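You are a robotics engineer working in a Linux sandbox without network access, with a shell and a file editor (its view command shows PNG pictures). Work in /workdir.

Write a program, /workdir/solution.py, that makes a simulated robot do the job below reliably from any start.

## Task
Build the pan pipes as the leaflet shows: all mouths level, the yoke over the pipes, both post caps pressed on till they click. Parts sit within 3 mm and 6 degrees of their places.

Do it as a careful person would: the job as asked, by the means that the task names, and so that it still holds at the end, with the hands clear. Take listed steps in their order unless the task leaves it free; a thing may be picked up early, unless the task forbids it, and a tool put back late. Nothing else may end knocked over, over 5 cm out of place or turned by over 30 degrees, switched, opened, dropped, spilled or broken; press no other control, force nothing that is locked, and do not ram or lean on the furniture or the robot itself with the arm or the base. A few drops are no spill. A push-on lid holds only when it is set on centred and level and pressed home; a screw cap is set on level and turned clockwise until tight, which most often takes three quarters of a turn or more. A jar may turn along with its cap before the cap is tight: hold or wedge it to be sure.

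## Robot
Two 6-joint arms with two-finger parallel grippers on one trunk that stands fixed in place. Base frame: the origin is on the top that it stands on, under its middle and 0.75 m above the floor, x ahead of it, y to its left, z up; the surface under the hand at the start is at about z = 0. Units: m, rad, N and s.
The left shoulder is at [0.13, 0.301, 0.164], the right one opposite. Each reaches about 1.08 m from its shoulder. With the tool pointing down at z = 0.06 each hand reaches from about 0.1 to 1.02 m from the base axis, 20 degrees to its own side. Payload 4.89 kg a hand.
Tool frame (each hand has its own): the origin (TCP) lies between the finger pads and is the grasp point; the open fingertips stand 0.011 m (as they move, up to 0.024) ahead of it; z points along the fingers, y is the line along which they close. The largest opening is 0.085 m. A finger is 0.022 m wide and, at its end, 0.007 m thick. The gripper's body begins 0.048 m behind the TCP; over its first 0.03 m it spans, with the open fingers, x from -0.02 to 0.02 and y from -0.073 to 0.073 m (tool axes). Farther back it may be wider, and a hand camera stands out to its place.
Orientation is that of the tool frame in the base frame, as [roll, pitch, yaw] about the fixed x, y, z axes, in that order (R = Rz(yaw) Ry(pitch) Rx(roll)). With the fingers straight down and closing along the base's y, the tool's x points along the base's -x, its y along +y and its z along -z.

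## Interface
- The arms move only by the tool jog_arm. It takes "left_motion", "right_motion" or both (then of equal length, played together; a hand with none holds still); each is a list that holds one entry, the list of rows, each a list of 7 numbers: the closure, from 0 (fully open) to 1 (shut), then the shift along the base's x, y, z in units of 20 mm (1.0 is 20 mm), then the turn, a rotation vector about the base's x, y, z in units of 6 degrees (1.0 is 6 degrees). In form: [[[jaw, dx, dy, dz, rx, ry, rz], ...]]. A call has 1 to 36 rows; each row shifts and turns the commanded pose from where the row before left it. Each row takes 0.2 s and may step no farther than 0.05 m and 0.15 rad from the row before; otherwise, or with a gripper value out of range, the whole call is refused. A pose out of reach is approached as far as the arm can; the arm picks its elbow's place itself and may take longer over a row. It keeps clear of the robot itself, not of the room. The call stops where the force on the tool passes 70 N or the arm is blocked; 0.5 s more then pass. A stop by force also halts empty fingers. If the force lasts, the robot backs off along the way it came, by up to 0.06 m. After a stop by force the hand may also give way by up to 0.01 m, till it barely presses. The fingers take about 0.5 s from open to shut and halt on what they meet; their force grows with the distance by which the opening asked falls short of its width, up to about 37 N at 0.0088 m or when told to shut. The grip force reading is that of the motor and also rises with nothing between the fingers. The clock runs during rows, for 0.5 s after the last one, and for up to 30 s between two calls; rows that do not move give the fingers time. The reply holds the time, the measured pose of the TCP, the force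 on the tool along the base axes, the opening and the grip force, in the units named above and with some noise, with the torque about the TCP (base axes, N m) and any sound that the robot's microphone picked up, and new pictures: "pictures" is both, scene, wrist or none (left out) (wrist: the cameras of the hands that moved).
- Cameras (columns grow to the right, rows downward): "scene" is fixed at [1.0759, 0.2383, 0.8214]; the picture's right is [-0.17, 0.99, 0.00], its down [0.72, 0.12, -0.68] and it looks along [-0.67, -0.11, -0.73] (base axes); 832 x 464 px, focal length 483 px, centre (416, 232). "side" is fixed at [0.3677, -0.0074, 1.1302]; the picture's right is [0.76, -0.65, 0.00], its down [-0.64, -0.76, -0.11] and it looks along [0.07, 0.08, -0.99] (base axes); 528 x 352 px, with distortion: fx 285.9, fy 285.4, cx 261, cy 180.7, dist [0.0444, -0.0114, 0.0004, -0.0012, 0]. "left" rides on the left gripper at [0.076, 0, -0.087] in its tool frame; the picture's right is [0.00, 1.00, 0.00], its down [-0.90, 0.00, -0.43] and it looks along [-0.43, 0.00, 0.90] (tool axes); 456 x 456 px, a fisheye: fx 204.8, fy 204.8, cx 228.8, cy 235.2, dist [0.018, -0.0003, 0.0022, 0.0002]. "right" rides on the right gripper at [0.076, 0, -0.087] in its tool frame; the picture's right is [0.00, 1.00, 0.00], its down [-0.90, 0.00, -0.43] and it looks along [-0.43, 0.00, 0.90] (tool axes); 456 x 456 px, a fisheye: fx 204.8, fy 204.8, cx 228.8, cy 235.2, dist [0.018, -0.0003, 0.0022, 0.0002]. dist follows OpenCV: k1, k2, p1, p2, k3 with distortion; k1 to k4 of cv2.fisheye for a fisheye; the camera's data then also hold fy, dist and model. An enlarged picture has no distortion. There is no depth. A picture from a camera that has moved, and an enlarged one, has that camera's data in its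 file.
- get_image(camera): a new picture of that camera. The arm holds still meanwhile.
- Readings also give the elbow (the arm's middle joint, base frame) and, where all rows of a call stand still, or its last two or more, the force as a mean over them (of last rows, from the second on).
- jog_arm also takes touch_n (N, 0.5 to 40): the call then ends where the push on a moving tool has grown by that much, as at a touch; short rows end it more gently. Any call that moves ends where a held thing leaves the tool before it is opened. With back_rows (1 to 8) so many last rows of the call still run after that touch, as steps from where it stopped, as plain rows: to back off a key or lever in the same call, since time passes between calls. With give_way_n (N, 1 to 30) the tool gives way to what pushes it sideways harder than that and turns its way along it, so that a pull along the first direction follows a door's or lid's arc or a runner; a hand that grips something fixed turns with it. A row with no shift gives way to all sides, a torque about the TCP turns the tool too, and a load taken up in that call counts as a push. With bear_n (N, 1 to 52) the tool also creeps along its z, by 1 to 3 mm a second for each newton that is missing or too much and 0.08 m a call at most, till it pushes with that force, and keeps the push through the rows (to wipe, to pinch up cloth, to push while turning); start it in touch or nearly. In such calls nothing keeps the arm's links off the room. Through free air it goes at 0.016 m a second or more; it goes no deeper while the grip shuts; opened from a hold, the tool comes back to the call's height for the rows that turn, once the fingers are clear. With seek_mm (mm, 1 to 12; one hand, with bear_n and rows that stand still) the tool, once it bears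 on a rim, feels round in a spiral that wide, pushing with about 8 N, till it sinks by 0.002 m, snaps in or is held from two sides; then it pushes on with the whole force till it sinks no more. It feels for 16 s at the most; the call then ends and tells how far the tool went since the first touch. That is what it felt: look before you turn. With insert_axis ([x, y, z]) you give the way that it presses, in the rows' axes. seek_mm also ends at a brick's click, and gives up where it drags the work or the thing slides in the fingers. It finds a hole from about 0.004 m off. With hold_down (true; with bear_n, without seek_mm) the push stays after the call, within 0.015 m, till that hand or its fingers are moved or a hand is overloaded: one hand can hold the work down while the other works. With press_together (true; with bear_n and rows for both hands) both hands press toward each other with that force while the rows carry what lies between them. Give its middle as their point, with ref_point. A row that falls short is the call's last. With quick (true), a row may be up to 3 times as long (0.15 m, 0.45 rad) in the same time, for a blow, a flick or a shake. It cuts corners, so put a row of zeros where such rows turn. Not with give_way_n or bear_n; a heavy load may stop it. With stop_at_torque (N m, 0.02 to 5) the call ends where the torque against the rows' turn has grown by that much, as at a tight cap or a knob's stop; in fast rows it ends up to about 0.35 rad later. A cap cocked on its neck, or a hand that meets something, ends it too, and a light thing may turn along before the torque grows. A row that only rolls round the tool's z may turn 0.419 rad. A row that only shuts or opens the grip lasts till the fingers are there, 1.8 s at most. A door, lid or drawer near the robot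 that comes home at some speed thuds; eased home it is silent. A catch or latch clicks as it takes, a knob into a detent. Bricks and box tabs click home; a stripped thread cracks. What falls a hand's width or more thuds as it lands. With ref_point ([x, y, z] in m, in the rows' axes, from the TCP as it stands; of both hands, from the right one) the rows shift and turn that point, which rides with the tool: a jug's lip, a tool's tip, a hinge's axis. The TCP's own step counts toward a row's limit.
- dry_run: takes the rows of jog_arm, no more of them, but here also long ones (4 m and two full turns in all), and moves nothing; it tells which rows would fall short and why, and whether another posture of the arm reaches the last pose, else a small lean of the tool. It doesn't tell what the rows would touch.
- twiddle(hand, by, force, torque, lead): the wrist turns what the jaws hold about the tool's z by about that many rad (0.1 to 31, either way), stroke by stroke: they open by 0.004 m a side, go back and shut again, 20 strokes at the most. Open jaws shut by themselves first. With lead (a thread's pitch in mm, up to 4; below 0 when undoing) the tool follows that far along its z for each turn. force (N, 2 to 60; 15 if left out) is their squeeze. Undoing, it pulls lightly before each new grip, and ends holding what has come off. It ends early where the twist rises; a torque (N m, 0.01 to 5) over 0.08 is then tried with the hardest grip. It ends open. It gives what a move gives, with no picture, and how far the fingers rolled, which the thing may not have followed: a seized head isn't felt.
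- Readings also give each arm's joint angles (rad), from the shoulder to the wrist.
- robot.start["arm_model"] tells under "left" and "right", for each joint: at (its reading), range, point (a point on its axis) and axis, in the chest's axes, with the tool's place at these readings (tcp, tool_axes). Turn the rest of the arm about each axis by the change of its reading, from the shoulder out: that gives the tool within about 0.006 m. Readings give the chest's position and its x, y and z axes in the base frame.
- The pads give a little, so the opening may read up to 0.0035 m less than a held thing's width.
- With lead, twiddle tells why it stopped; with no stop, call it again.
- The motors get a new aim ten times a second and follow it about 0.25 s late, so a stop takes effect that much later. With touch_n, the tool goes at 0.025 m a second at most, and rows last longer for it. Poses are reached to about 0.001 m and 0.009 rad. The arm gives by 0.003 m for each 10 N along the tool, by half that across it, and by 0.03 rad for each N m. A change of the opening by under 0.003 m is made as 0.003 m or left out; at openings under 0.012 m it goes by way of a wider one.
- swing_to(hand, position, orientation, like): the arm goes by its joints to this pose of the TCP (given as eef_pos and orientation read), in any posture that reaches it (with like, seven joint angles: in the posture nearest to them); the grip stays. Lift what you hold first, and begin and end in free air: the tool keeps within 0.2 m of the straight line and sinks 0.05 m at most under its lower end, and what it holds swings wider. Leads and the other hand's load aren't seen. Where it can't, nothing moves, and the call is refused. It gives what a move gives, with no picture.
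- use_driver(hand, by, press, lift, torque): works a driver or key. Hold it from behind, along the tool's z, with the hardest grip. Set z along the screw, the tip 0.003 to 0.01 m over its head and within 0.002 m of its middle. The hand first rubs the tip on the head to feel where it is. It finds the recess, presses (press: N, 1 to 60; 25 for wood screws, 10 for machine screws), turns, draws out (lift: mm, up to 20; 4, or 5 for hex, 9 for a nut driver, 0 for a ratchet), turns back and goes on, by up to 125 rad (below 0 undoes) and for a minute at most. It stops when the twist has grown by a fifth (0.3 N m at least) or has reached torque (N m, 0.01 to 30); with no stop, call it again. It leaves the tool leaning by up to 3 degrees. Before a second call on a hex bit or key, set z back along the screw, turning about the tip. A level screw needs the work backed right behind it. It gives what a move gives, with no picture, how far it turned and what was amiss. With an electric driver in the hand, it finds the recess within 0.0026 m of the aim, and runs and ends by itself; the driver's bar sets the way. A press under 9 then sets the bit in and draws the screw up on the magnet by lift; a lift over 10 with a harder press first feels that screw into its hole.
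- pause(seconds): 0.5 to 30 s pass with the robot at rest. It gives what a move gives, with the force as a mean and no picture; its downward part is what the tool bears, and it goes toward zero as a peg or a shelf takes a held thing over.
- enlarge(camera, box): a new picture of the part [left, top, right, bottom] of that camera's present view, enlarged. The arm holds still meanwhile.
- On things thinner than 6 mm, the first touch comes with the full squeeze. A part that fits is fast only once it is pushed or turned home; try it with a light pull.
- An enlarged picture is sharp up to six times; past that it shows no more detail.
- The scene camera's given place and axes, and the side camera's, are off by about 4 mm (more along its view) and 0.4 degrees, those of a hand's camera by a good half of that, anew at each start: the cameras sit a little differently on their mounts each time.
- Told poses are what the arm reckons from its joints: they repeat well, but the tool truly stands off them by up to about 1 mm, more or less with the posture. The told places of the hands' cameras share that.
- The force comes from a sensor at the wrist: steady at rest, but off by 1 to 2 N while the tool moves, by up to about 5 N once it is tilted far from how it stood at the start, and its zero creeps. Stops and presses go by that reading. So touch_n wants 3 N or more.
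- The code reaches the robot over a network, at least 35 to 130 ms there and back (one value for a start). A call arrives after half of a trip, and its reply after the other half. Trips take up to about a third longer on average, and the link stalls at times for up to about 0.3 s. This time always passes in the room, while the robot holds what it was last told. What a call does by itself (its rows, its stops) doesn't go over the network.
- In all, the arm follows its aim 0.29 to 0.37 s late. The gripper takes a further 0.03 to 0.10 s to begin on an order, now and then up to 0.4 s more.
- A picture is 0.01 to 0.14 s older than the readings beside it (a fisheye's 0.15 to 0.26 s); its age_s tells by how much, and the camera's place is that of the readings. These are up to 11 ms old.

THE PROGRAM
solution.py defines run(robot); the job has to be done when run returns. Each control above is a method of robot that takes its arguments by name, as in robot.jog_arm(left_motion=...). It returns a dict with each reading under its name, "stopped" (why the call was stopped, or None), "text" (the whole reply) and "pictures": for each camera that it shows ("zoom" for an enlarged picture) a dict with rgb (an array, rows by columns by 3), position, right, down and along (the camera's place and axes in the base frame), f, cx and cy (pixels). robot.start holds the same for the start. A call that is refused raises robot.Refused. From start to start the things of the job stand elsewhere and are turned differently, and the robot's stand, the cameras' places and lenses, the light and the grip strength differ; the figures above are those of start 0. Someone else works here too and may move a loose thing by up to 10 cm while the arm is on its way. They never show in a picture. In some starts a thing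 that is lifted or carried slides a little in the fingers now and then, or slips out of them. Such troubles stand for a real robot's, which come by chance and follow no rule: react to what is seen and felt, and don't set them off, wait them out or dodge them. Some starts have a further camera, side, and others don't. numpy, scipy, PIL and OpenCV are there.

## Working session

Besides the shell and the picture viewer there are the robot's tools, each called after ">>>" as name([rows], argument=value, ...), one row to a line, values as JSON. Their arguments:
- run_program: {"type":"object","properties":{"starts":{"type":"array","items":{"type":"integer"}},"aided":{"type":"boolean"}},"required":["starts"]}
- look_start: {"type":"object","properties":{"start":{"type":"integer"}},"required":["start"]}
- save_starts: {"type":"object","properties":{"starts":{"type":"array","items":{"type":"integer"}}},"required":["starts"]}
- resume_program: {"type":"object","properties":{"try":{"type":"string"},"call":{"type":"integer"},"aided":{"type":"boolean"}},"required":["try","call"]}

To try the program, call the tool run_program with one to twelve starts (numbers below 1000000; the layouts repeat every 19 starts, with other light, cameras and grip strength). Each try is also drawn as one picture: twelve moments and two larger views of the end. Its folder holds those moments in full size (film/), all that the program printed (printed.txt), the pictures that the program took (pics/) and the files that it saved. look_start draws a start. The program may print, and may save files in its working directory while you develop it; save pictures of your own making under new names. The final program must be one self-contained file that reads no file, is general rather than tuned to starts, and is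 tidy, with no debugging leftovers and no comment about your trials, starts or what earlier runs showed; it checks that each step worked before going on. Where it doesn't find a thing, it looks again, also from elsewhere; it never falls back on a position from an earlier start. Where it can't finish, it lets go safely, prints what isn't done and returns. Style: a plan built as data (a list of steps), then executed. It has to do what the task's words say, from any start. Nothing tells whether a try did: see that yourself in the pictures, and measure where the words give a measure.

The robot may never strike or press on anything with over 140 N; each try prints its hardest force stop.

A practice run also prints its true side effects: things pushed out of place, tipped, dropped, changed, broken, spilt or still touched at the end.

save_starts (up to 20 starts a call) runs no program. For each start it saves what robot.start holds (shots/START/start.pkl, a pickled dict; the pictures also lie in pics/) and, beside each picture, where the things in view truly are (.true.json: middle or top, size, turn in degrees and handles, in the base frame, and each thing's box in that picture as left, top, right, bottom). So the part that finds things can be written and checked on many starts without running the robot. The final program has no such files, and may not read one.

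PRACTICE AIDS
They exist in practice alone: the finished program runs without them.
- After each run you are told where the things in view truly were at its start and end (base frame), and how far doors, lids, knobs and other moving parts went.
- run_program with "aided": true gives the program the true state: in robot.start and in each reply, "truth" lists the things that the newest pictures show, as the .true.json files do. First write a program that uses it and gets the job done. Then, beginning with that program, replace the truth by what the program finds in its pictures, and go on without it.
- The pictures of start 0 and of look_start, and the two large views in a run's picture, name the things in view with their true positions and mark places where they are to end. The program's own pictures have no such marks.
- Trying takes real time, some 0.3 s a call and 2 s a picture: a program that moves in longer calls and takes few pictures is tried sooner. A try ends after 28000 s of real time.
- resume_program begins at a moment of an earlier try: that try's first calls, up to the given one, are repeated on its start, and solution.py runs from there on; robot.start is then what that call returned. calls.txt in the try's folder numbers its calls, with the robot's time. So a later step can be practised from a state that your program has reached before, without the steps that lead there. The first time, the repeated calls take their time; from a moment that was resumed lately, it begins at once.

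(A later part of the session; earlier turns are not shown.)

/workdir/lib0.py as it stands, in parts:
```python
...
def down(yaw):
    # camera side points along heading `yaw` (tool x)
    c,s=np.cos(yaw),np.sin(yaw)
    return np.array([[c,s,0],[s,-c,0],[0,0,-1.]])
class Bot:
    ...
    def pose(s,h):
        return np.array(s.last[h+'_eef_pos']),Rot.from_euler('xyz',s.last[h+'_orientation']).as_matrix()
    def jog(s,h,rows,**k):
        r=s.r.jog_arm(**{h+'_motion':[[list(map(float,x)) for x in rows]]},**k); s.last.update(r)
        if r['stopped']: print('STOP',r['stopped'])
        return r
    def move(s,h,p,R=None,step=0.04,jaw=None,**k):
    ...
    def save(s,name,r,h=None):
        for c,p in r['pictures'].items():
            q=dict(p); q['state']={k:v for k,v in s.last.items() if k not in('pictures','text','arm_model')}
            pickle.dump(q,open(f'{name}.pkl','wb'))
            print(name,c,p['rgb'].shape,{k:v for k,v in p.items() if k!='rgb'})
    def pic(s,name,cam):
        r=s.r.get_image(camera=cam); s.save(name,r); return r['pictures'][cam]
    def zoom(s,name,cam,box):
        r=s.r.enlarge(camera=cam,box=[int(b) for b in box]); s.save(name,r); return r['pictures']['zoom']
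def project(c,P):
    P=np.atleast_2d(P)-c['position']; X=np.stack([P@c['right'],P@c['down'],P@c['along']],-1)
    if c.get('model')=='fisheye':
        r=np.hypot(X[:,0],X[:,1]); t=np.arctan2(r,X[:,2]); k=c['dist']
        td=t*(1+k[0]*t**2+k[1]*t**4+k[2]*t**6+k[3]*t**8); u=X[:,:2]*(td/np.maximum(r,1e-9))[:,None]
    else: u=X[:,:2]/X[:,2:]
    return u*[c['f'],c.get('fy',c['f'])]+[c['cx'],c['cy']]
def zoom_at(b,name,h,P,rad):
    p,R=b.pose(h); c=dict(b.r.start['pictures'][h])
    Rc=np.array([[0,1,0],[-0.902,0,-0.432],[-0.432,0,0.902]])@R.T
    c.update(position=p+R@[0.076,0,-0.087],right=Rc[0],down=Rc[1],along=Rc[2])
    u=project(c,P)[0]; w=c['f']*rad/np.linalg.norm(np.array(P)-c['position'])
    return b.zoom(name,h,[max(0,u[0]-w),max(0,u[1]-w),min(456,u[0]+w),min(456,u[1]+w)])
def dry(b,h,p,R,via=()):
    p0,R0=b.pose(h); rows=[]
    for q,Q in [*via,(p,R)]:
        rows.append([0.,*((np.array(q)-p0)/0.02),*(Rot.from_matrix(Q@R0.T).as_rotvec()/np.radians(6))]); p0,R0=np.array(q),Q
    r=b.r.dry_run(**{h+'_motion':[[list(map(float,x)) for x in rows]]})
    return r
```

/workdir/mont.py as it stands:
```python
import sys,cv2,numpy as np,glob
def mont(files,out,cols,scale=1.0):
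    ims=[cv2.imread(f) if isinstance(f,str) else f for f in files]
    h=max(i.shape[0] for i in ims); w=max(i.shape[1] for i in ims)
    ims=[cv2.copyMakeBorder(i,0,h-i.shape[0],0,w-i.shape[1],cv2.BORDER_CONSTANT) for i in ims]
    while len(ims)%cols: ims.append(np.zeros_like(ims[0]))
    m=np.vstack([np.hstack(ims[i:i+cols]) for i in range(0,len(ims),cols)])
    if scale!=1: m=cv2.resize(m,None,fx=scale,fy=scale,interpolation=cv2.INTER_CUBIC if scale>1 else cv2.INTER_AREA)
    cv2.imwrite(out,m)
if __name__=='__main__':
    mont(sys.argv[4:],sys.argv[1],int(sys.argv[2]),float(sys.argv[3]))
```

>>> run_program(starts=[18])

```text
start 18: the program ran to its end; ended at 64 s after 83 calls; force stops 0; side effects: none; picture: runs/003_start18/film.png
truly, at the start (base frame, m): do pipe middle [0.405, 0.32, 0.096], turned -90.0 degrees; re pipe middle [0.305, -0.1, 0.087], turned -90.0 degrees; mi pipe middle [0.305, 0.39, 0.079], turned -90.0 degrees; fa pipe middle [0.405, -0.17, 0.075], turned -90.0 degrees; sol pipe middle [0.305, 0.32, 0.069], turned -90.0 degrees; la pipe middle [0.305, -0.24, 0.063], turned -90.0 degrees; si pipe middle [0.305, 0.46, 0.057], turned -90.0 degrees; high do pipe middle [0.405, -0.1, 0.055], turned -90.0 degrees; high re pipe middle [0.405, 0.39, 0.051], turned -90.0 degrees; pipe yoke middle [0.215, 0.11, 0.025], turned -90.0 degrees; post cap middle [0.182, 0.415, 0.017], turned 78.0 degrees; post cap middle [0.238, -0.032, 0.017], turned -41.0 degrees; battery charger plug middle [0.745, -0.05, 0.075], turned -90.0 degrees; bar lamp arm middle [0.475, 0.896, 0.322], turned to -0.0 degrees (shut 0.0, open 50.0); battery charger middle [0.578, 0.02, 0.014], turned -90.0 degrees; bar lamp middle [0.475, 0.795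, 0.142], turned 0.0 degrees
truly, at the end (base frame, m): do pipe middle [0.405, 0.32, 0.096], turned -90.0 degrees; re pipe middle [0.305, -0.1, 0.087], turned -90.0 degrees; mi pipe middle [0.305, 0.39, 0.079], turned -90.0 degrees; fa pipe middle [0.405, -0.17, 0.075], turned -90.0 degrees; sol pipe middle [0.305, 0.32, 0.069], turned -90.0 degrees; la pipe middle [0.305, -0.24, 0.063], turned -90.0 degrees; si pipe middle [0.305, 0.46, 0.057], turned -90.0 degrees; high do pipe middle [0.405, -0.1, 0.055], turned -90.0 degrees; high re pipe middle [0.405, 0.39, 0.051], turned -90.0 degrees; pipe yoke middle [0.215, 0.11, 0.025], turned -90.0 degrees; post cap middle [0.182, 0.415, 0.017], turned 78.0 degrees; post cap middle [0.238, -0.032, 0.017], turned -41.0 degrees; bar lamp arm middle [0.475, 0.896, 0.322], turned to -0.0 degrees (shut 0.0, open 50.0); label printer battery cover middle [0.351, -0.355, 0.032], turned to 0.0 degrees (shut 0.0, open 115.0); bar lamp middle [0.475, 0.795, 0.142], turned 0.0 degrees; label printer letter w key middle [0.285, -0.349, 0.026], slid to -0.0 (shut 0.0, open 0.003)
truly, parts that move: bar lamp arm turns from 0 (shut) to 50 (open) degrees: -0 at the start, -0 to -0 on the way, -0 at the end; label printer battery cover turns from 0 (shut) to 115 (open) degrees: 0 at the start, 0 to 0 on the way, 0 at the end; electric pencil sharpener start key slides from 0 (shut) to 3 (open) mm: -0 at the start, -0 to -0 on the way, -0 at the end; battery charger front bay spring slides from 0 (shut) to 3 (open) mm: -0 at the start, -0 to -0 on the way, -0 at the end; label printer letter q key slides from 0 (shut) to 3 (open) mm: -0 at the start, -0 to -0 on the way, -0 at the end; label printer letter a key slides from 0 (shut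) to 3 (open) mm: -0 at the start, -0 to -0 on the way, -0 at the end; electric pencil sharpener shavings drawer slides from 0 (shut) to 70 (open) mm: 0 at the start, 0 to 0 on the way, 0 at the end; label printer letter w key slides from 0 (shut) to 3 (open) mm: -0 at the start, -0 to -0 on the way, -0 at the end
0.262, 0.0] rad about the base axes)
left (0.146, 0.188) 270 left hand would fall short: row 2 (row 2: the arm would meet the robot's body; short by 0.01 m and 0.0 rad; no clear posture reaches the last pose from here; it does with the tool turned by [-0.192, -0.192, 0.0] rad about the base axes)
right (0.146, 0.188) 90 right hand would fall short: row 1, 2 (row 1: the arm would meet the other arm; short by 0.055 m and 0.14 rad; no clear posture reaches the last pose from here; it does with the tool turned by [0.367, 0.367, 0.0] rad about the base axes)
left (0.146, 0.188) 90 left hand would fall short: row 2 (row 2: the arm would meet the robot's body; short by 0.01 m and 0.0 rad; no clear posture reaches the last pose from here; it does with the tool turned by [0.0, 0.262, 0.0] rad about the base axes)
right (0.157, 0.232) 180 right hand would fall short: row 1, 2 (row 1: the arm would meet the other arm; short by 0.089 m and 0.0 rad; no clear posture reaches the last pose from here)
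left (0.157, 0.232) 180 left hand would fall short: row 2 (row 2: the arm would meet the robot's body; short by 0.088 m and 0.0 rad; no clear posture reaches the last pose from here; it does with the tool turned by [0.192, 0.192, 0.0] rad about the base axes)
right (0.157, 0.232) 270 right hand would fall short: row 1, 2 (row 1: the arm would meet the other arm; short by 0.087 m and 0.209 rad; no clear posture reaches the last pose from here; it does with the tool turned by [0.367, 0.367, 0.0] rad about the base axes)
left (0.157, 0.232) 270 left hand would fall short: row 2 (row 2: the arm would meet the robot's body; short by 0.043 m and 0.0 rad; no clear posture reaches the last pose from here; it does with the tool turned by [0.0, -0.262, 0.0] rad about the base axes)
right (0.157, 0.232) 90 right hand would fall short: row 1, 2 (row 1: the arm would meet the other arm; short by 0.089 m and 0.227 rad; no clear posture reaches the last pose from here)
left (0.157, 0.232) 90 left hand would fall short: row 2 (row 2: the arm would meet the robot's body; short by 0.045 m and 0.0 rad; no clear posture reaches the last pose from here; it does with the tool turned by [0.0, 0.262, 0.0] rad about the base axes)
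{'stopped': None, 'left hand would fall short': "row 2 (row 2: the arm would meet the robot's body; short by 0.045 m and 0.0 rad; no clear posture reaches the last pose from here; it does with the tool turned by [0.0, 0.262, 0.0] rad about the base axes)", 'pictures': {}}
```

```bash
cd /workdir; grep -v zoom runs/003_start18/printed.txt | sed 's/hand would fall short//; s/no clear posture reaches the last pose from here/NCP/; s/rad about the base axes//; s/it does with the tool turned by/turn/; s/the arm would meet//' | cut -c1-200 | head -32; cat >> mont.py <<'E'
E
cat > pk.py <<'E'
import sys,pickle,cv2
from mont import mont
def load(f): return pickle.load(open(f,'rb'))
if __name__=='__main__':
    mont([load(f)['rgb'][:,:,::-1] for f in sys.argv[4:]],sys.argv[1],int(sys.argv[2]),float(sys.argv[3]))
E
R=runs/003_start18; python3 pk.py v/a.png 2 1 $R/g?.pkl;  python3 pk.py v/b.png 4 1 $R/a{0,1,2,3,10,11,12,13}.pkl $R/y?.pkl $R/c0.pkl $R/p0.pkl
```

```text
0.0256
right (0.16, 0.347) 180 right : row 1, 2 (row 1:  the other arm; short by 0.18 m and 0.0 rad; NCP)
left (0.16, 0.347) 180 left : row 1, 2 (row 1:  the robot's body; short by 0.134 m and 0.0 rad; NCP)
right (0.16, 0.347) 270 right : row 1, 2 (row 1:  the other arm; short by 0.18 m and 0.384 rad; NCP)
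left (0.16, 0.347) 270 left : row 1, 2 (row 1:  the robot's body; short by 0.133 m and 0.524 rad; NCP)
right (0.16, 0.347) 90 right : row 1, 2 (row 1:  the other arm; short by 0.18 m and 0.384 rad; NCP)
left (0.16, 0.347) 90 left : row 1, 2 (row 1:  the robot's body; short by 0.136 m and 0.541 rad; NCP)
right (0.184, 0.433) 180 right : row 1, 2 (row 1:  the other arm; short by 0.211 m and 0.0 rad; NCP)
left (0.184, 0.433) 180 left : row 1, 2 (row 1:  the robot's body; short by 0.06 m and 0.0 rad; NCP; turn [0.0, 0.524, 0.0] )
right (0.184, 0.433) 270 right : row 1, 2 (row 1:  the other arm; short by 0.211 m and 0.401 rad; NCP)
left (0.184, 0.433) 270 left : row 1, 2 (row 1:  the robot's body; short by 0.06 m and 0.279 rad; NCP)
right (0.184, 0.433) 90 right : row 1, 2 (row 1:  the other arm; short by 0.211 m and 0.401 rad; NCP)
left (0.184, 0.433) 90 left : row 1, 2 (row 1:  the robot's body; short by 0.063 m and 0.297 rad; NCP)
right (0.147, 0.316) 180 right : row 1, 2 (row 1:  the other arm; short by 0.165 m and 0.0 rad; NCP)
left (0.147, 0.316) 180 left : row 1, 2 (row 1:  the robot's body; short by 0.153 m and 0.0 rad; NCP)
right (0.147, 0.316) 270 right : row 1, 2 (row 1:  the other arm; short by 0.165 m and 0.367 rad; NCP)
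left (0.147, 0.316) 270 left : row 1, 2 (row 1:  the robot's body; short by 0.152 m and 0.559 rad; NCP; turn [0.262, 0.0, 0.0] )
right (0.147, 0.316) 90 right : row 1, 2 (row 1:  the other arm; short by 0.165 m and 0.367 rad; NCP)
left (0.147, 0.316) 90 left : row 1, 2 (row 1:  the robot's body; short by 0.156 m and 0.576 rad; NCP; turn [0.367, 0.367, 0.0] )
right (0.146, 0.188) 180 right : row 1, 2 (row 1:  the other arm; short by 0.055 m and 0.0 rad; NCP; turn [0.192, 0.192, 0.0] )
left (0.146, 0.188) 180 left : row 2 (row 2:  the robot's body; short by 0.009 m and 0.0 rad; NCP; turn [0.0, 0.262, 0.0] )
right (0.146, 0.188) 270 right : row 1, 2 (row 1:  the other arm; short by 0.055 m and 0.14 rad; NCP; turn [0.0, -0.262, 0.0] )
left (0.146, 0.188) 270 left : row 2 (row 2:  the robot's body; short by 0.01 m and 0.0 rad; NCP; turn [-0.192, -0.192, 0.0] )
right (0.146, 0.188) 90 right : row 1, 2 (row 1:  the other arm; short by 0.055 m and 0.14 rad; NCP; turn [0.367, 0.367, 0.0] )
left (0.146, 0.188) 90 left : row 2 (row 2:  the robot's body; short by 0.01 m and 0.0 rad; NCP; turn [0.0, 0.262, 0.0] )
right (0.157, 0.232) 180 right : row 1, 2 (row 1:  the other arm; short by 0.089 m and 0.0 rad; NCP)
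left (0.157, 0.232) 180 left : row 2 (row 2:  the robot's body; short by 0.088 m and 0.0 rad; NCP; turn [0.192, 0.192, 0.0] )
right (0.157, 0.232) 270 right : row 1, 2 (row 1:  the other arm; short by 0.087 m and 0.209 rad; NCP; turn [0.367, 0.367, 0.0] )
left (0.157, 0.232) 270 left : row 2 (row 2:  the robot's body; short by 0.043 m and 0.0 rad; NCP; turn [0.0, -0.262, 0.0] )
right (0.157, 0.232) 90 right : row 1, 2 (row 1:  the other arm; short by 0.089 m and 0.227 rad; NCP)
left (0.157, 0.232) 90 left : row 2 (row 2:  the robot's body; short by 0.045 m and 0.0 rad; NCP; turn [0.0, 0.262, 0.0] )
{'stopped': None, 'left ': "row 2 (row 2:  the robot's body; short by 0.045 m and 0.0 rad; NCP; turn [0.0, 0.262, 0.0] )", 'pictures': {}}
```

View /workdir/v/a.png

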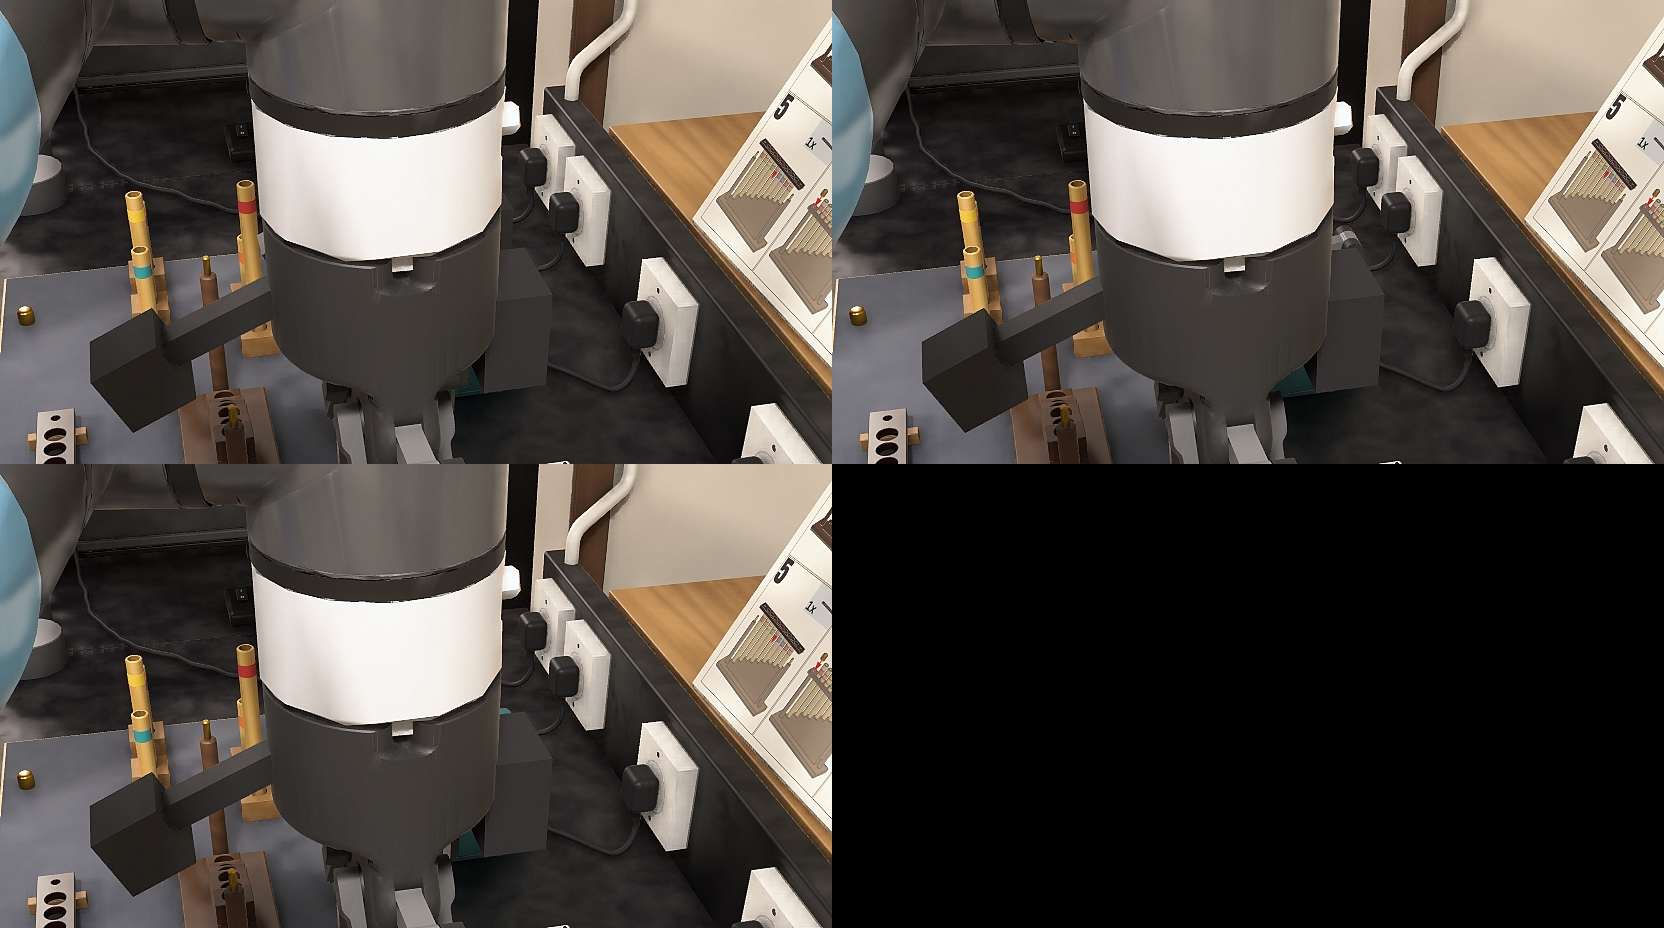

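View /workdir/v/b.png

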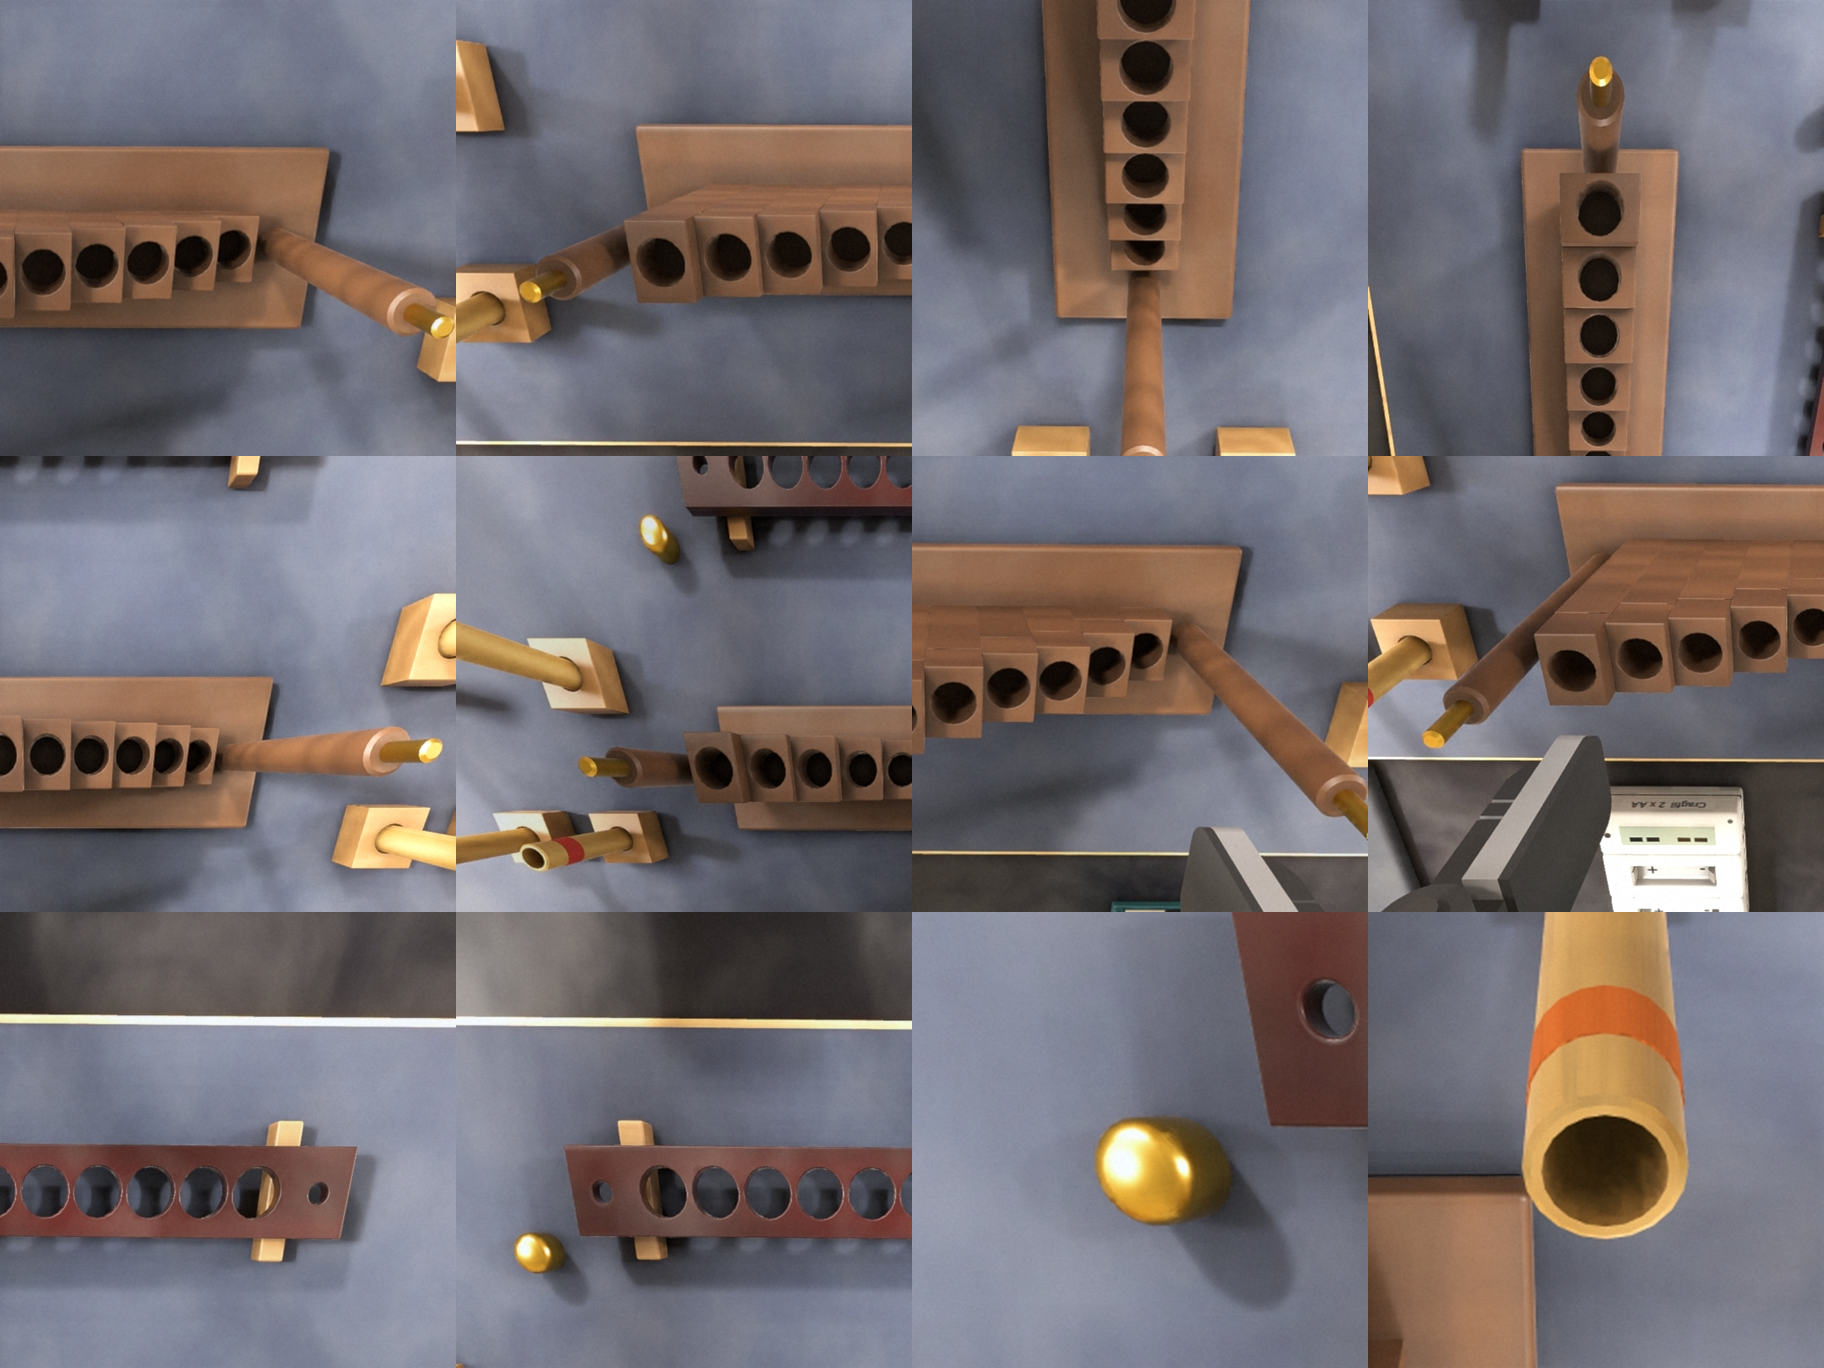

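```bash
cd /workdir; python3 -c "
from pk import load
for n in ['p0','g0','g1','g2']:
    s=load(f'runs/003_start18/{n}.pkl')['state']; print(n,{k:v for k,v in s.items() if 'left' in k or k=='time'})
"; sed -n 50,62p runs/003_start18/calls.txt; ls runs/003_start18/film
```

```text
p0 {'time': 47.5, 'left_eef_pos': [0.3045, -0.1009, 0.2204], 'left_orientation': [3.14, -0.002, -1.581], 'left_contact_force': [0.3, 0.1, -0.3], 'left_wrist_torque': [0.0, 0.04, 0.0], 'left_grip_width': 0.0851, 'left_grip_force': 0.1, 'left_joint angles': [0.895, 0.202, 0.0, 1.674, 1.876, 1.569, 2.456], 'left_elbow': [0.1079, 0.3488, 0.58], "left joints allow a turn about the tool's z of": [5.411, -0.524], 'left_mean force': [0.21, 0.22, -0.37]}
g0 {'time': 50.7, 'left_eef_pos': [0.4803, -0.0507, 0.22], 'left_orientation': [-3.138, -0.004, -3.135], 'left_contact_force': [-0.3, 0.0, -0.2], 'left_wrist_torque': [0.01, -0.04, 0.01], 'left_grip_width': 0.0851, 'left_grip_force': 0.1, 'left_joint angles': [0.627, 0.332, 0.0, 1.506, 1.836, 1.566, 0.634], 'left_elbow': [0.1681, 0.3331, 0.5659], "left joints allow a turn about the tool's z of": [3.665, -2.269], 'left_mean force': [0.21, 0.22, -0.37]}
g1 {'time': 53.9, 'left_eef_pos': [0.4799, -0.0497, 0.2199], 'left_orientation': [3.14, 0.0, -1.574], 'left_contact_force': [0.0, -0.3, 0.0], 'left_wrist_torque': [0.05, -0.01, 0.0], 'left_grip_width': 0.0851, 'left_grip_force': 0.1, 'left_joint angles': [0.627, 0.33, 0.0, 1.51, 1.838, 1.569, 2.194], 'left_elbow': [0.167, 0.334, 0.566], "left joints allow a turn about the tool's z of": [5.236, -0.873], 'left_mean force': [0.21, 0.22, -0.37]}
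g2 {'time': 56.4, 'left_eef_pos': [0.4796, -0.0498, 0.2205], 'left_orientation': [3.14, 0.0, -1.566], 'left_contact_force': [0.5, -0.4, -0.3], 'left_wrist_torque': [0.07, 0.05, -0.01], 'left_grip_width': 0.0256, 'left_grip_force': 0.0, 'left_joint angles': [0.627, 0.33, 0.0, 1.508, 1.838, 1.569, 2.204], 'left_elbow': [0.167, 0.334, 0.566], "left joints allow a turn about the tool's z of": [5.236, -0.873], 'left_mean force': [0.39, -0.15, -0.21]}
50 56.4 s pause
51 56.4 s enlarge
52 59.6 s jog_arm
53 61.9 s jog_arm
54 62.0 s dry_run
55 62.0 s dry_run
56 62.1 s dry_run
57 62.2 s dry_run
58 62.2 s dry_run
59 62.3 s dry_run
60 62.4 s dry_run
61 62.5 s dry_run
62 62.5 s dry_run
00_0s.png
01_6s.png
02_12s.png
03_18s.png
04_24s.png
05_30s.png
06_36s.png
07_41s.png
08_48s.png
09_54s.png
10_60s.png
11_64s.png
```

```bash
cd /workdir; cat > /tmp/m.py <<'E'
import sys; sys.path.insert(0,'/workdir')
from pk import load
from lib0 import *
from scipy.optimize import least_squares
from scipy.ndimage import map_coordinates, gaussian_filter
R='runs/003_start18/'
c=load(R+'g0.pkl'); 
def ray(c,u): 
    d=(u[0]-c['cx'])/c['f']*c['right']+(u[1]-c['cy'])/c['f']*c['down']+c['along']; return d
tcp=np.array(c['state']['right_eef_pos'])
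for n,u,dy in [('cam l',(90,375),-0.012),('cam bot',(135,430),-0.012),('cam r',(195,395),-0.012),('cam top',(152,310),0.012),('box r top',(552,294),-0.015),('box r bot',(545,386),-0.015),('box l bot',(483,390),-0.015),('body l',(272,320),0),('body r',(497,300),0),('wrist l',(247,50),0),('wrist r',(505,50),0),('plug',(520,118),0)]:
    d=ray(c,u); t=(tcp[1]+dy-c['position'][1])/d[1]; print(n,np.round(c['position']+t*d-tcp,4))
pics=[load(R+f'a{k}.pkl') for k in range(14)]
L=np.array([174,156,140,133,119,107,97,92,83])*1e-3
y0=0.11
G=[gaussian_filter(np.log(p['rgb'].astype(float).mean(2)+20),0.8) for p in pics]
def cam(p,x):
    A=np.array([p['right'],p['down'],p['along']]).T
    q=dict(p); B=A@Rot.from_rotvec(x[3:6]).as_matrix(); q.update(position=p['position']+A@x[:3],right=B[:,0],down=B[:,1],along=B[:,2]); return q
ang=np.arange(32)*2*np.pi/32; ring=np.c_[np.cos(ang),np.sin(ang),0*ang]
def pts(x,dr=0):
    # x: 6 cam, ys(9), zs(9), r, x0
    C=np.c_[np.full(9,x[25]),x[6:15],x[15:24]]
    return (C[:,None]+(x[24]+dr)*ring).reshape(-1,3)
best=[]
for z in np.arange(0.19,0.24,0.002):
    x=np.r_[np.zeros(6),y0+0.08-0.02*np.arange(9),z-L,0.0086,0.36]; s=0
    for p,g in zip(pics,G):
        a=project(p,pts(x,-0.002)); b=project(p,pts(x,0.001)); ok=(a.min(1)>5)&(a.max(1)<450)
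        s+=(map_coordinates(g,b[ok].T[::-1],order=1)-map_coordinates(g,a[ok].T[::-1],order=1)).sum()
    best.append((s,z))
print(max(best)); z=max(best)[1]
x=np.r_[np.zeros(6),y0+0.08-0.02*np.arange(9),z-L,0.0086,0.36]
for rng in [0.003,0.002,0.0015,0.001,0.0007,0.0007]:
    obs=[]
    for p,g in zip(pics,G):
        q=cam(p,x); a=project(q,pts(x)); n=project(q,pts(x,rng))-a; t=np.linspace(-1,1,31)
        S=a[:,None]+t[None,:,None]*n[:,None]; v=map_coordinates(g,S.transpose(2,0,1)[::-1],order=1); d=np.gradient(v,axis=1)/np.linalg.norm(n,axis=1)[:,None]*15
        k=d.argmax(1); ok=(a.min(1)>10)&(a.max(1)<445)&(k>0)&(k<30)&(d.max(1)>0.05)
        obs.append((ok,S[np.arange(len(k)),k][ok],(n/np.linalg.norm(n,axis=1)[:,None])[ok]))
    def res(x):
        r=[((project(cam(p,x),pts(x))[ok]-u)*n).sum(1) for p,(ok,u,n) in zip(pics,obs)]
        return np.r_[np.concatenate(r),x[:3]/0.003,x[3:6]/0.004]
    o=least_squares(res,x,loss='cauchy',f_scale=0.5,x_scale=1e-3); x=o.x
    print(rng,np.median(abs(o.fun)))
print('cam',np.round(x[:6]*1000,2)); print('y',np.round((x[6:15]-y0)*1000,2)); print('z',np.round(x[15:24]*1000,1),np.round((x[15:24]+L)*1000,1)); print('r,x',x[24:])
out=[]
for p in [pics[k] for k in (0,1,2,3,10,11,12,13)]:
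    im=p['rgb'][:,:,::-1].copy()
    for u in project(cam(p,x),pts(x)): cv2.circle(im,tuple(np.round(u).astype(int)),0,(0,255,0),-1)
    out.append(im)
from mont import mont; mont(out,'v/a.png',4)
np.save('/tmp/x.npy',x)
E
python3 /tmp/m.py
```

```text
cam l [-0.0936 -0.012   0.1065]
cam bot [-0.083  -0.012   0.0832]
cam r [-0.0627 -0.012   0.0941]
cam top [-0.0728  0.012   0.1126]
box r top [ 0.0537 -0.015   0.1184]
box r bot [ 0.0539 -0.015   0.0819]
box l bot [ 0.0321 -0.015   0.0836]
body l [-0.0353  0.      0.1112]
body r [0.04   0.     0.1089]
wrist l [-0.0363  0.      0.2007]
wrist r [0.0386 0.     0.1947]
plug [0.0444 0.     0.1731]
(np.float64(1586.0668415328732), np.float64(0.22400000000000003))
0.003 0.5408544023010802
0.002 0.42907676212368195
0.0015 0.3777683939386869
0.001 0.38447611780494456
0.0007 0.35971634203276714
0.0007 0.3604529061792598
cam [-1.04 -5.43  9.97  3.61  0.05 -4.04]
y [ 81.7   61.28  40.66  20.2   -0.21 -20.6  -40.98 -61.45 -81.89]
z [ 32.7  50.6  66.8  74.3  87.7  99.8 110.3 115.1 124. ] [206.7 206.6 206.8 207.3 206.7 206.8 207.3 207.1 207. ]
r,x [0.00793414 0.36066704]
```

```bash
cd /workdir; python3 -c "
from pk import *
import numpy as np
a=load('runs/003_start18/a3.pkl')['rgb'][150:380,150:320,::-1]
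b=load('runs/003_start18/a13.pkl')['rgb'][130:260,160:400,::-1]
c=load('runs/002_start18/z3.pkl')['rgb'][210:350,110:400,::-1]
g=lambda i:(255*(i/255.)**0.6).astype(np.uint8)
mont([cv2.resize(g(i),None,fx=3,fy=3,interpolation=cv2.INTER_CUBIC) for i in (np.ascontiguousarray(np.rot90(a)),b,c)]+[cv2.resize(cv2.imread('v/a.png')[150:300,600:890],None,fx=3,fy=3,interpolation=cv2.INTER_NEAREST)],'v/b.png',2)
"
```

```text
(no output)
```

View /workdir/v/b.png

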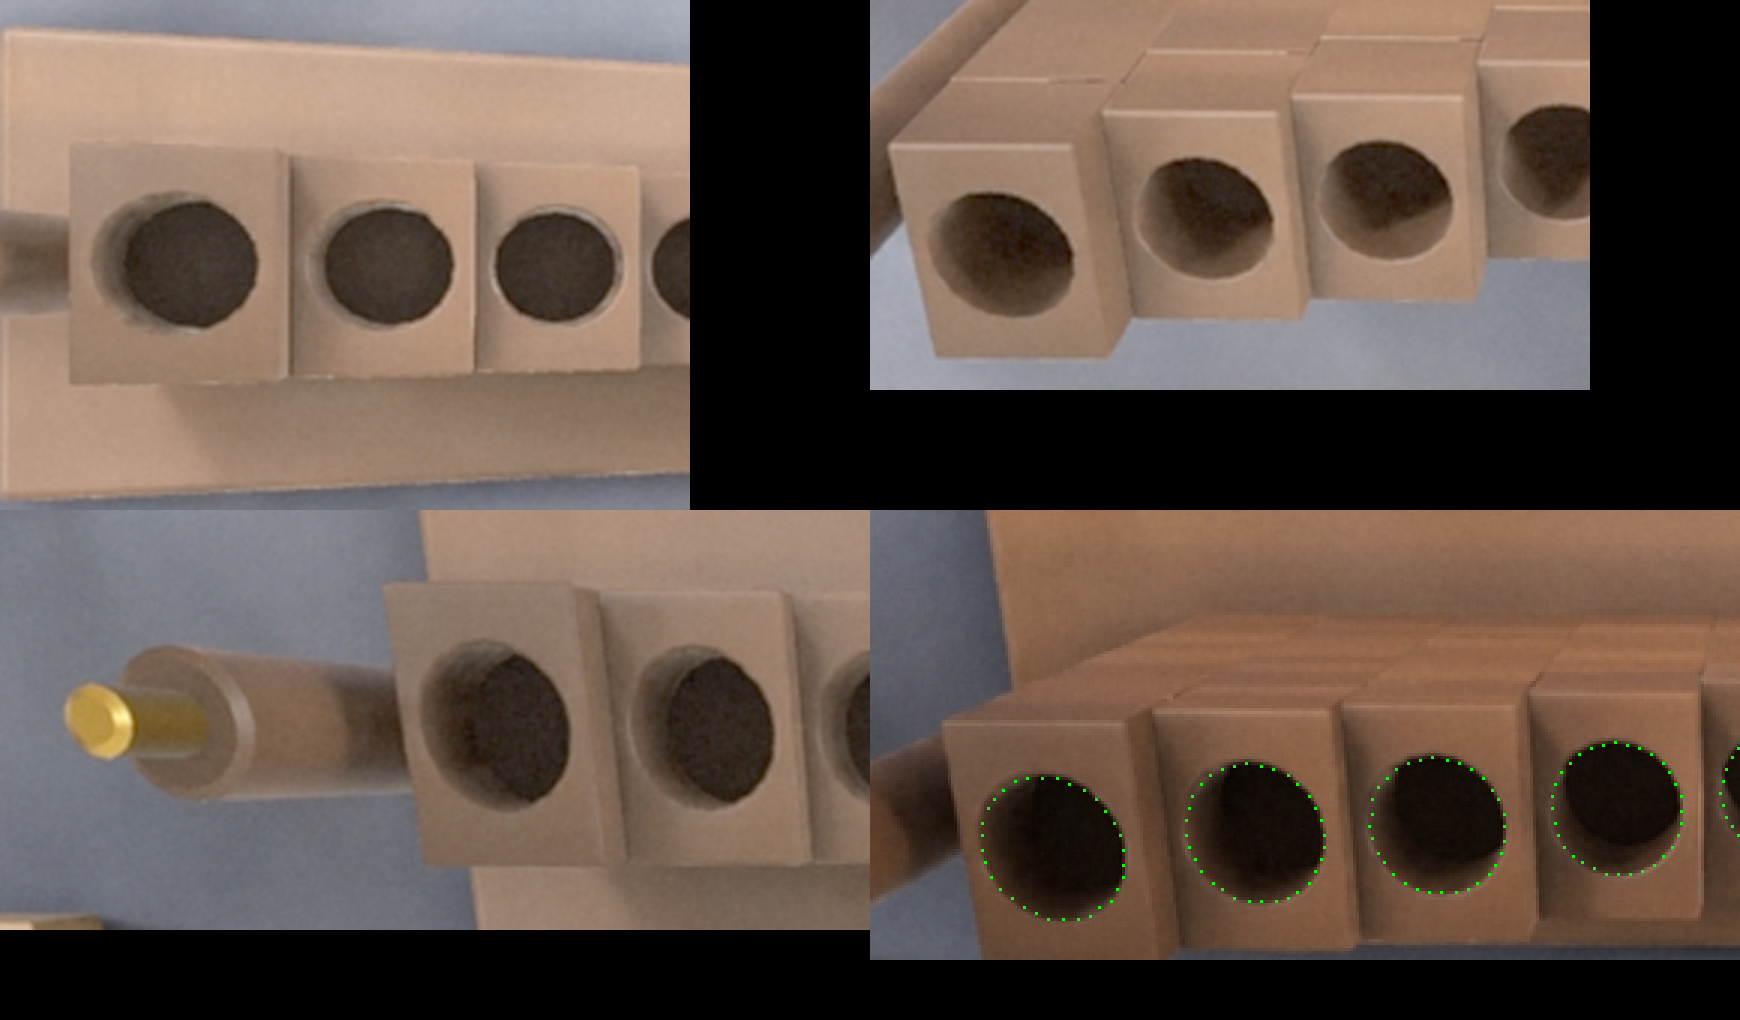

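```bash
cd /workdir
python3 - <<'E'
import pickle,numpy as np
from scipy.spatial.transform import Rotation as Rot
for s in range(0,19,3):
    d=pickle.load(open(f'/workdir/shots/{s}/start.pkl','rb'))
    for h in('left','right'):
        c=d['pictures'][h]; R=Rot.from_euler('xyz',d[h+'_orientation']).as_matrix()
        print(s,h,np.round(R.T@(c['position']-d[h+'_eef_pos']),4),np.round(R.T@c['along'],4),c['f'],c['cx'],c['cy'],c['dist'])
E
cat > solution.py <<'E'
exec(open('/workdir/lib0.py').read())
def run(robot):
    b=Bot(robot); y0=0.11; h='left'
    def show(t):
        p,R=b.pose(h); print(t,np.round(p*1000,1),np.round(Rot.from_matrix(R@down(1.5*np.pi).T).as_rotvec()*1000,1),b.last['left_contact_force'],b.last['left_grip_width'],b.last['time'])
    def pause(t): b.last.update(robot.pause(seconds=t))
    b.move('right',[0.4,-0.45,0.35])
    for z in (0.02,0.08,0.13,0.2):
        for hd in (180,270,90):
            r=dry(b,h,[0.16,0.42,z],down(np.radians(hd)),[([0.45,0.42,z],down(np.radians(hd)))]); print(z,hd,r['text'][27:100])
    P=np.array([0.405,0.32,0.183]); k=0
    for hd,z,off in [(180,0.05,0),(90,0.05,0),(20,0.05,0),(135,0.15,0),(180,0.05,-0.07),(180,0.15,0.05),(225,0.05,0),(300,0.05,0),(270,0.05,0)]:
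        R=down(np.radians(hd)); b.move(h,P+[0,0,z]+R[:,0]*off,R); pause(1.0)
        zoom_at(b,f'k{k}',h,P,0.02); k+=1
    R=down(1.5*np.pi)
    b.move(h,[0.36,0.2,0.3],R); show('arr')
    for i in range(4): pause(0.5); show('p')
    for ax in (0,1,2):
        for s in (1,1,1,-1,-1,-1):
            d=np.zeros(7); d[1+ax]=s*0.0003/0.02; b.jog(h,[d,d*0,d*0]); show(f'ax{ax} {s}')
    for i in range(3): b.jog(h,[np.zeros(7)]*3); show('zero')
    b.move(h,P+[0,0,0.04],R,jaw=0.55); pause(1); show('pre')
    b.move(h,P-[0,0,0.012],R,step=0.01,touch_n=8); pause(1); show('at')
    b.jaw[h]=1; b.jog(h,[[1,0,0,0,0,0,0]]*3); show('shut'); print(b.last['left_grip_force'])
    b.jog(h,[[1,0,0,0.5,0,0,0]]*7); pause(1); show('up')
    b.pic('h0',h); p,_=b.pose(h); zoom_at(b,'h1',h,p+[0,0,-0.16],0.03); zoom_at(b,'h2',h,p,0.03)
    sc=robot.start['pictures']['scene']; b.move('right',[0.6,-0.6,0.35])
    u=project(sc,p+[0,0,-0.16])[0]; b.zoom('s0','scene',[u[0]-30,u[1]-20,u[0]+30,u[1]+20])
    u=project(sc,p+[0,0,0])[0]; b.zoom('s1','scene',[u[0]-60,max(0,u[1]-40),u[0]+60,u[1]+40])
E
```

```text
0 left [ 0.0754  0.0001 -0.0871] [-0.4307  0.      0.9025] 204.8 228.8 235.2 [ 0.018  -0.0003  0.0022  0.0002]
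0 right [ 0.0755  0.0001 -0.0868] [-4.300e-01 -7.000e-04  9.029e-01] 204.8 228.8 235.2 [ 0.018  -0.0003  0.0022  0.0002]
3 left [ 0.0753  0.0005 -0.0871] [-4.304e-01  6.000e-04  9.026e-01] 204.8 228.8 235.2 [ 0.018  -0.0003  0.0022  0.0002]
3 right [ 0.0755  0.0002 -0.0868] [-4.307e-01 -5.000e-04  9.025e-01] 204.8 228.8 235.2 [ 0.018  -0.0003  0.0022  0.0002]
6 left [ 0.0753  0.0006 -0.0871] [-4.312e-01 -5.000e-04  9.023e-01] 204.8 228.8 235.2 [ 0.018  -0.0003  0.0022  0.0002]
6 right [ 0.0756  0.0003 -0.0867] [-4.304e-01 -7.000e-04  9.027e-01] 204.8 228.8 235.2 [ 0.018  -0.0003  0.0022  0.0002]
9 left [ 0.0753  0.0004 -0.087 ] [-4.299e-01  1.000e-04  9.028e-01] 204.8 228.8 235.2 [ 0.018  -0.0003  0.0022  0.0002]
9 right [ 0.0754  0.0003 -0.0868] [-4.302e-01  3.000e-04  9.027e-01] 204.8 228.8 235.2 [ 0.018  -0.0003  0.0022  0.0002]
12 left [ 0.0753  0.0008 -0.0871] [-4.293e-01 -2.000e-04  9.032e-01] 204.8 228.8 235.2 [ 0.018  -0.0003  0.0022  0.0002]
12 right [ 0.0755 -0.     -0.0868] [-4.306e-01 -6.000e-04  9.026e-01] 204.8 228.8 235.2 [ 0.018  -0.0003  0.0022  0.0002]
15 left [ 0.0755  0.0005 -0.0872] [-4.303e-01 -5.000e-04  9.026e-01] 204.8 228.8 235.2 [ 0.018  -0.0003  0.0022  0.0002]
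15 right [ 0.0755  0.0003 -0.0868] [-0.4304 -0.0015  0.9027] 204.8 228.8 235.2 [ 0.018  -0.0003  0.0022  0.0002]
18 left [ 0.0753  0.0006 -0.087 ] [-4.298e-01 -6.000e-04  9.030e-01] 204.8 228.8 235.2 [ 0.018  -0.0003  0.0022  0.0002]
18 right [ 0.0754 -0.0001 -0.0866] [-4.305e-01  4.000e-04  9.027e-01] 204.8 228.8 235.2 [ 0.018  -0.0003  0.0022  0.0002]
```

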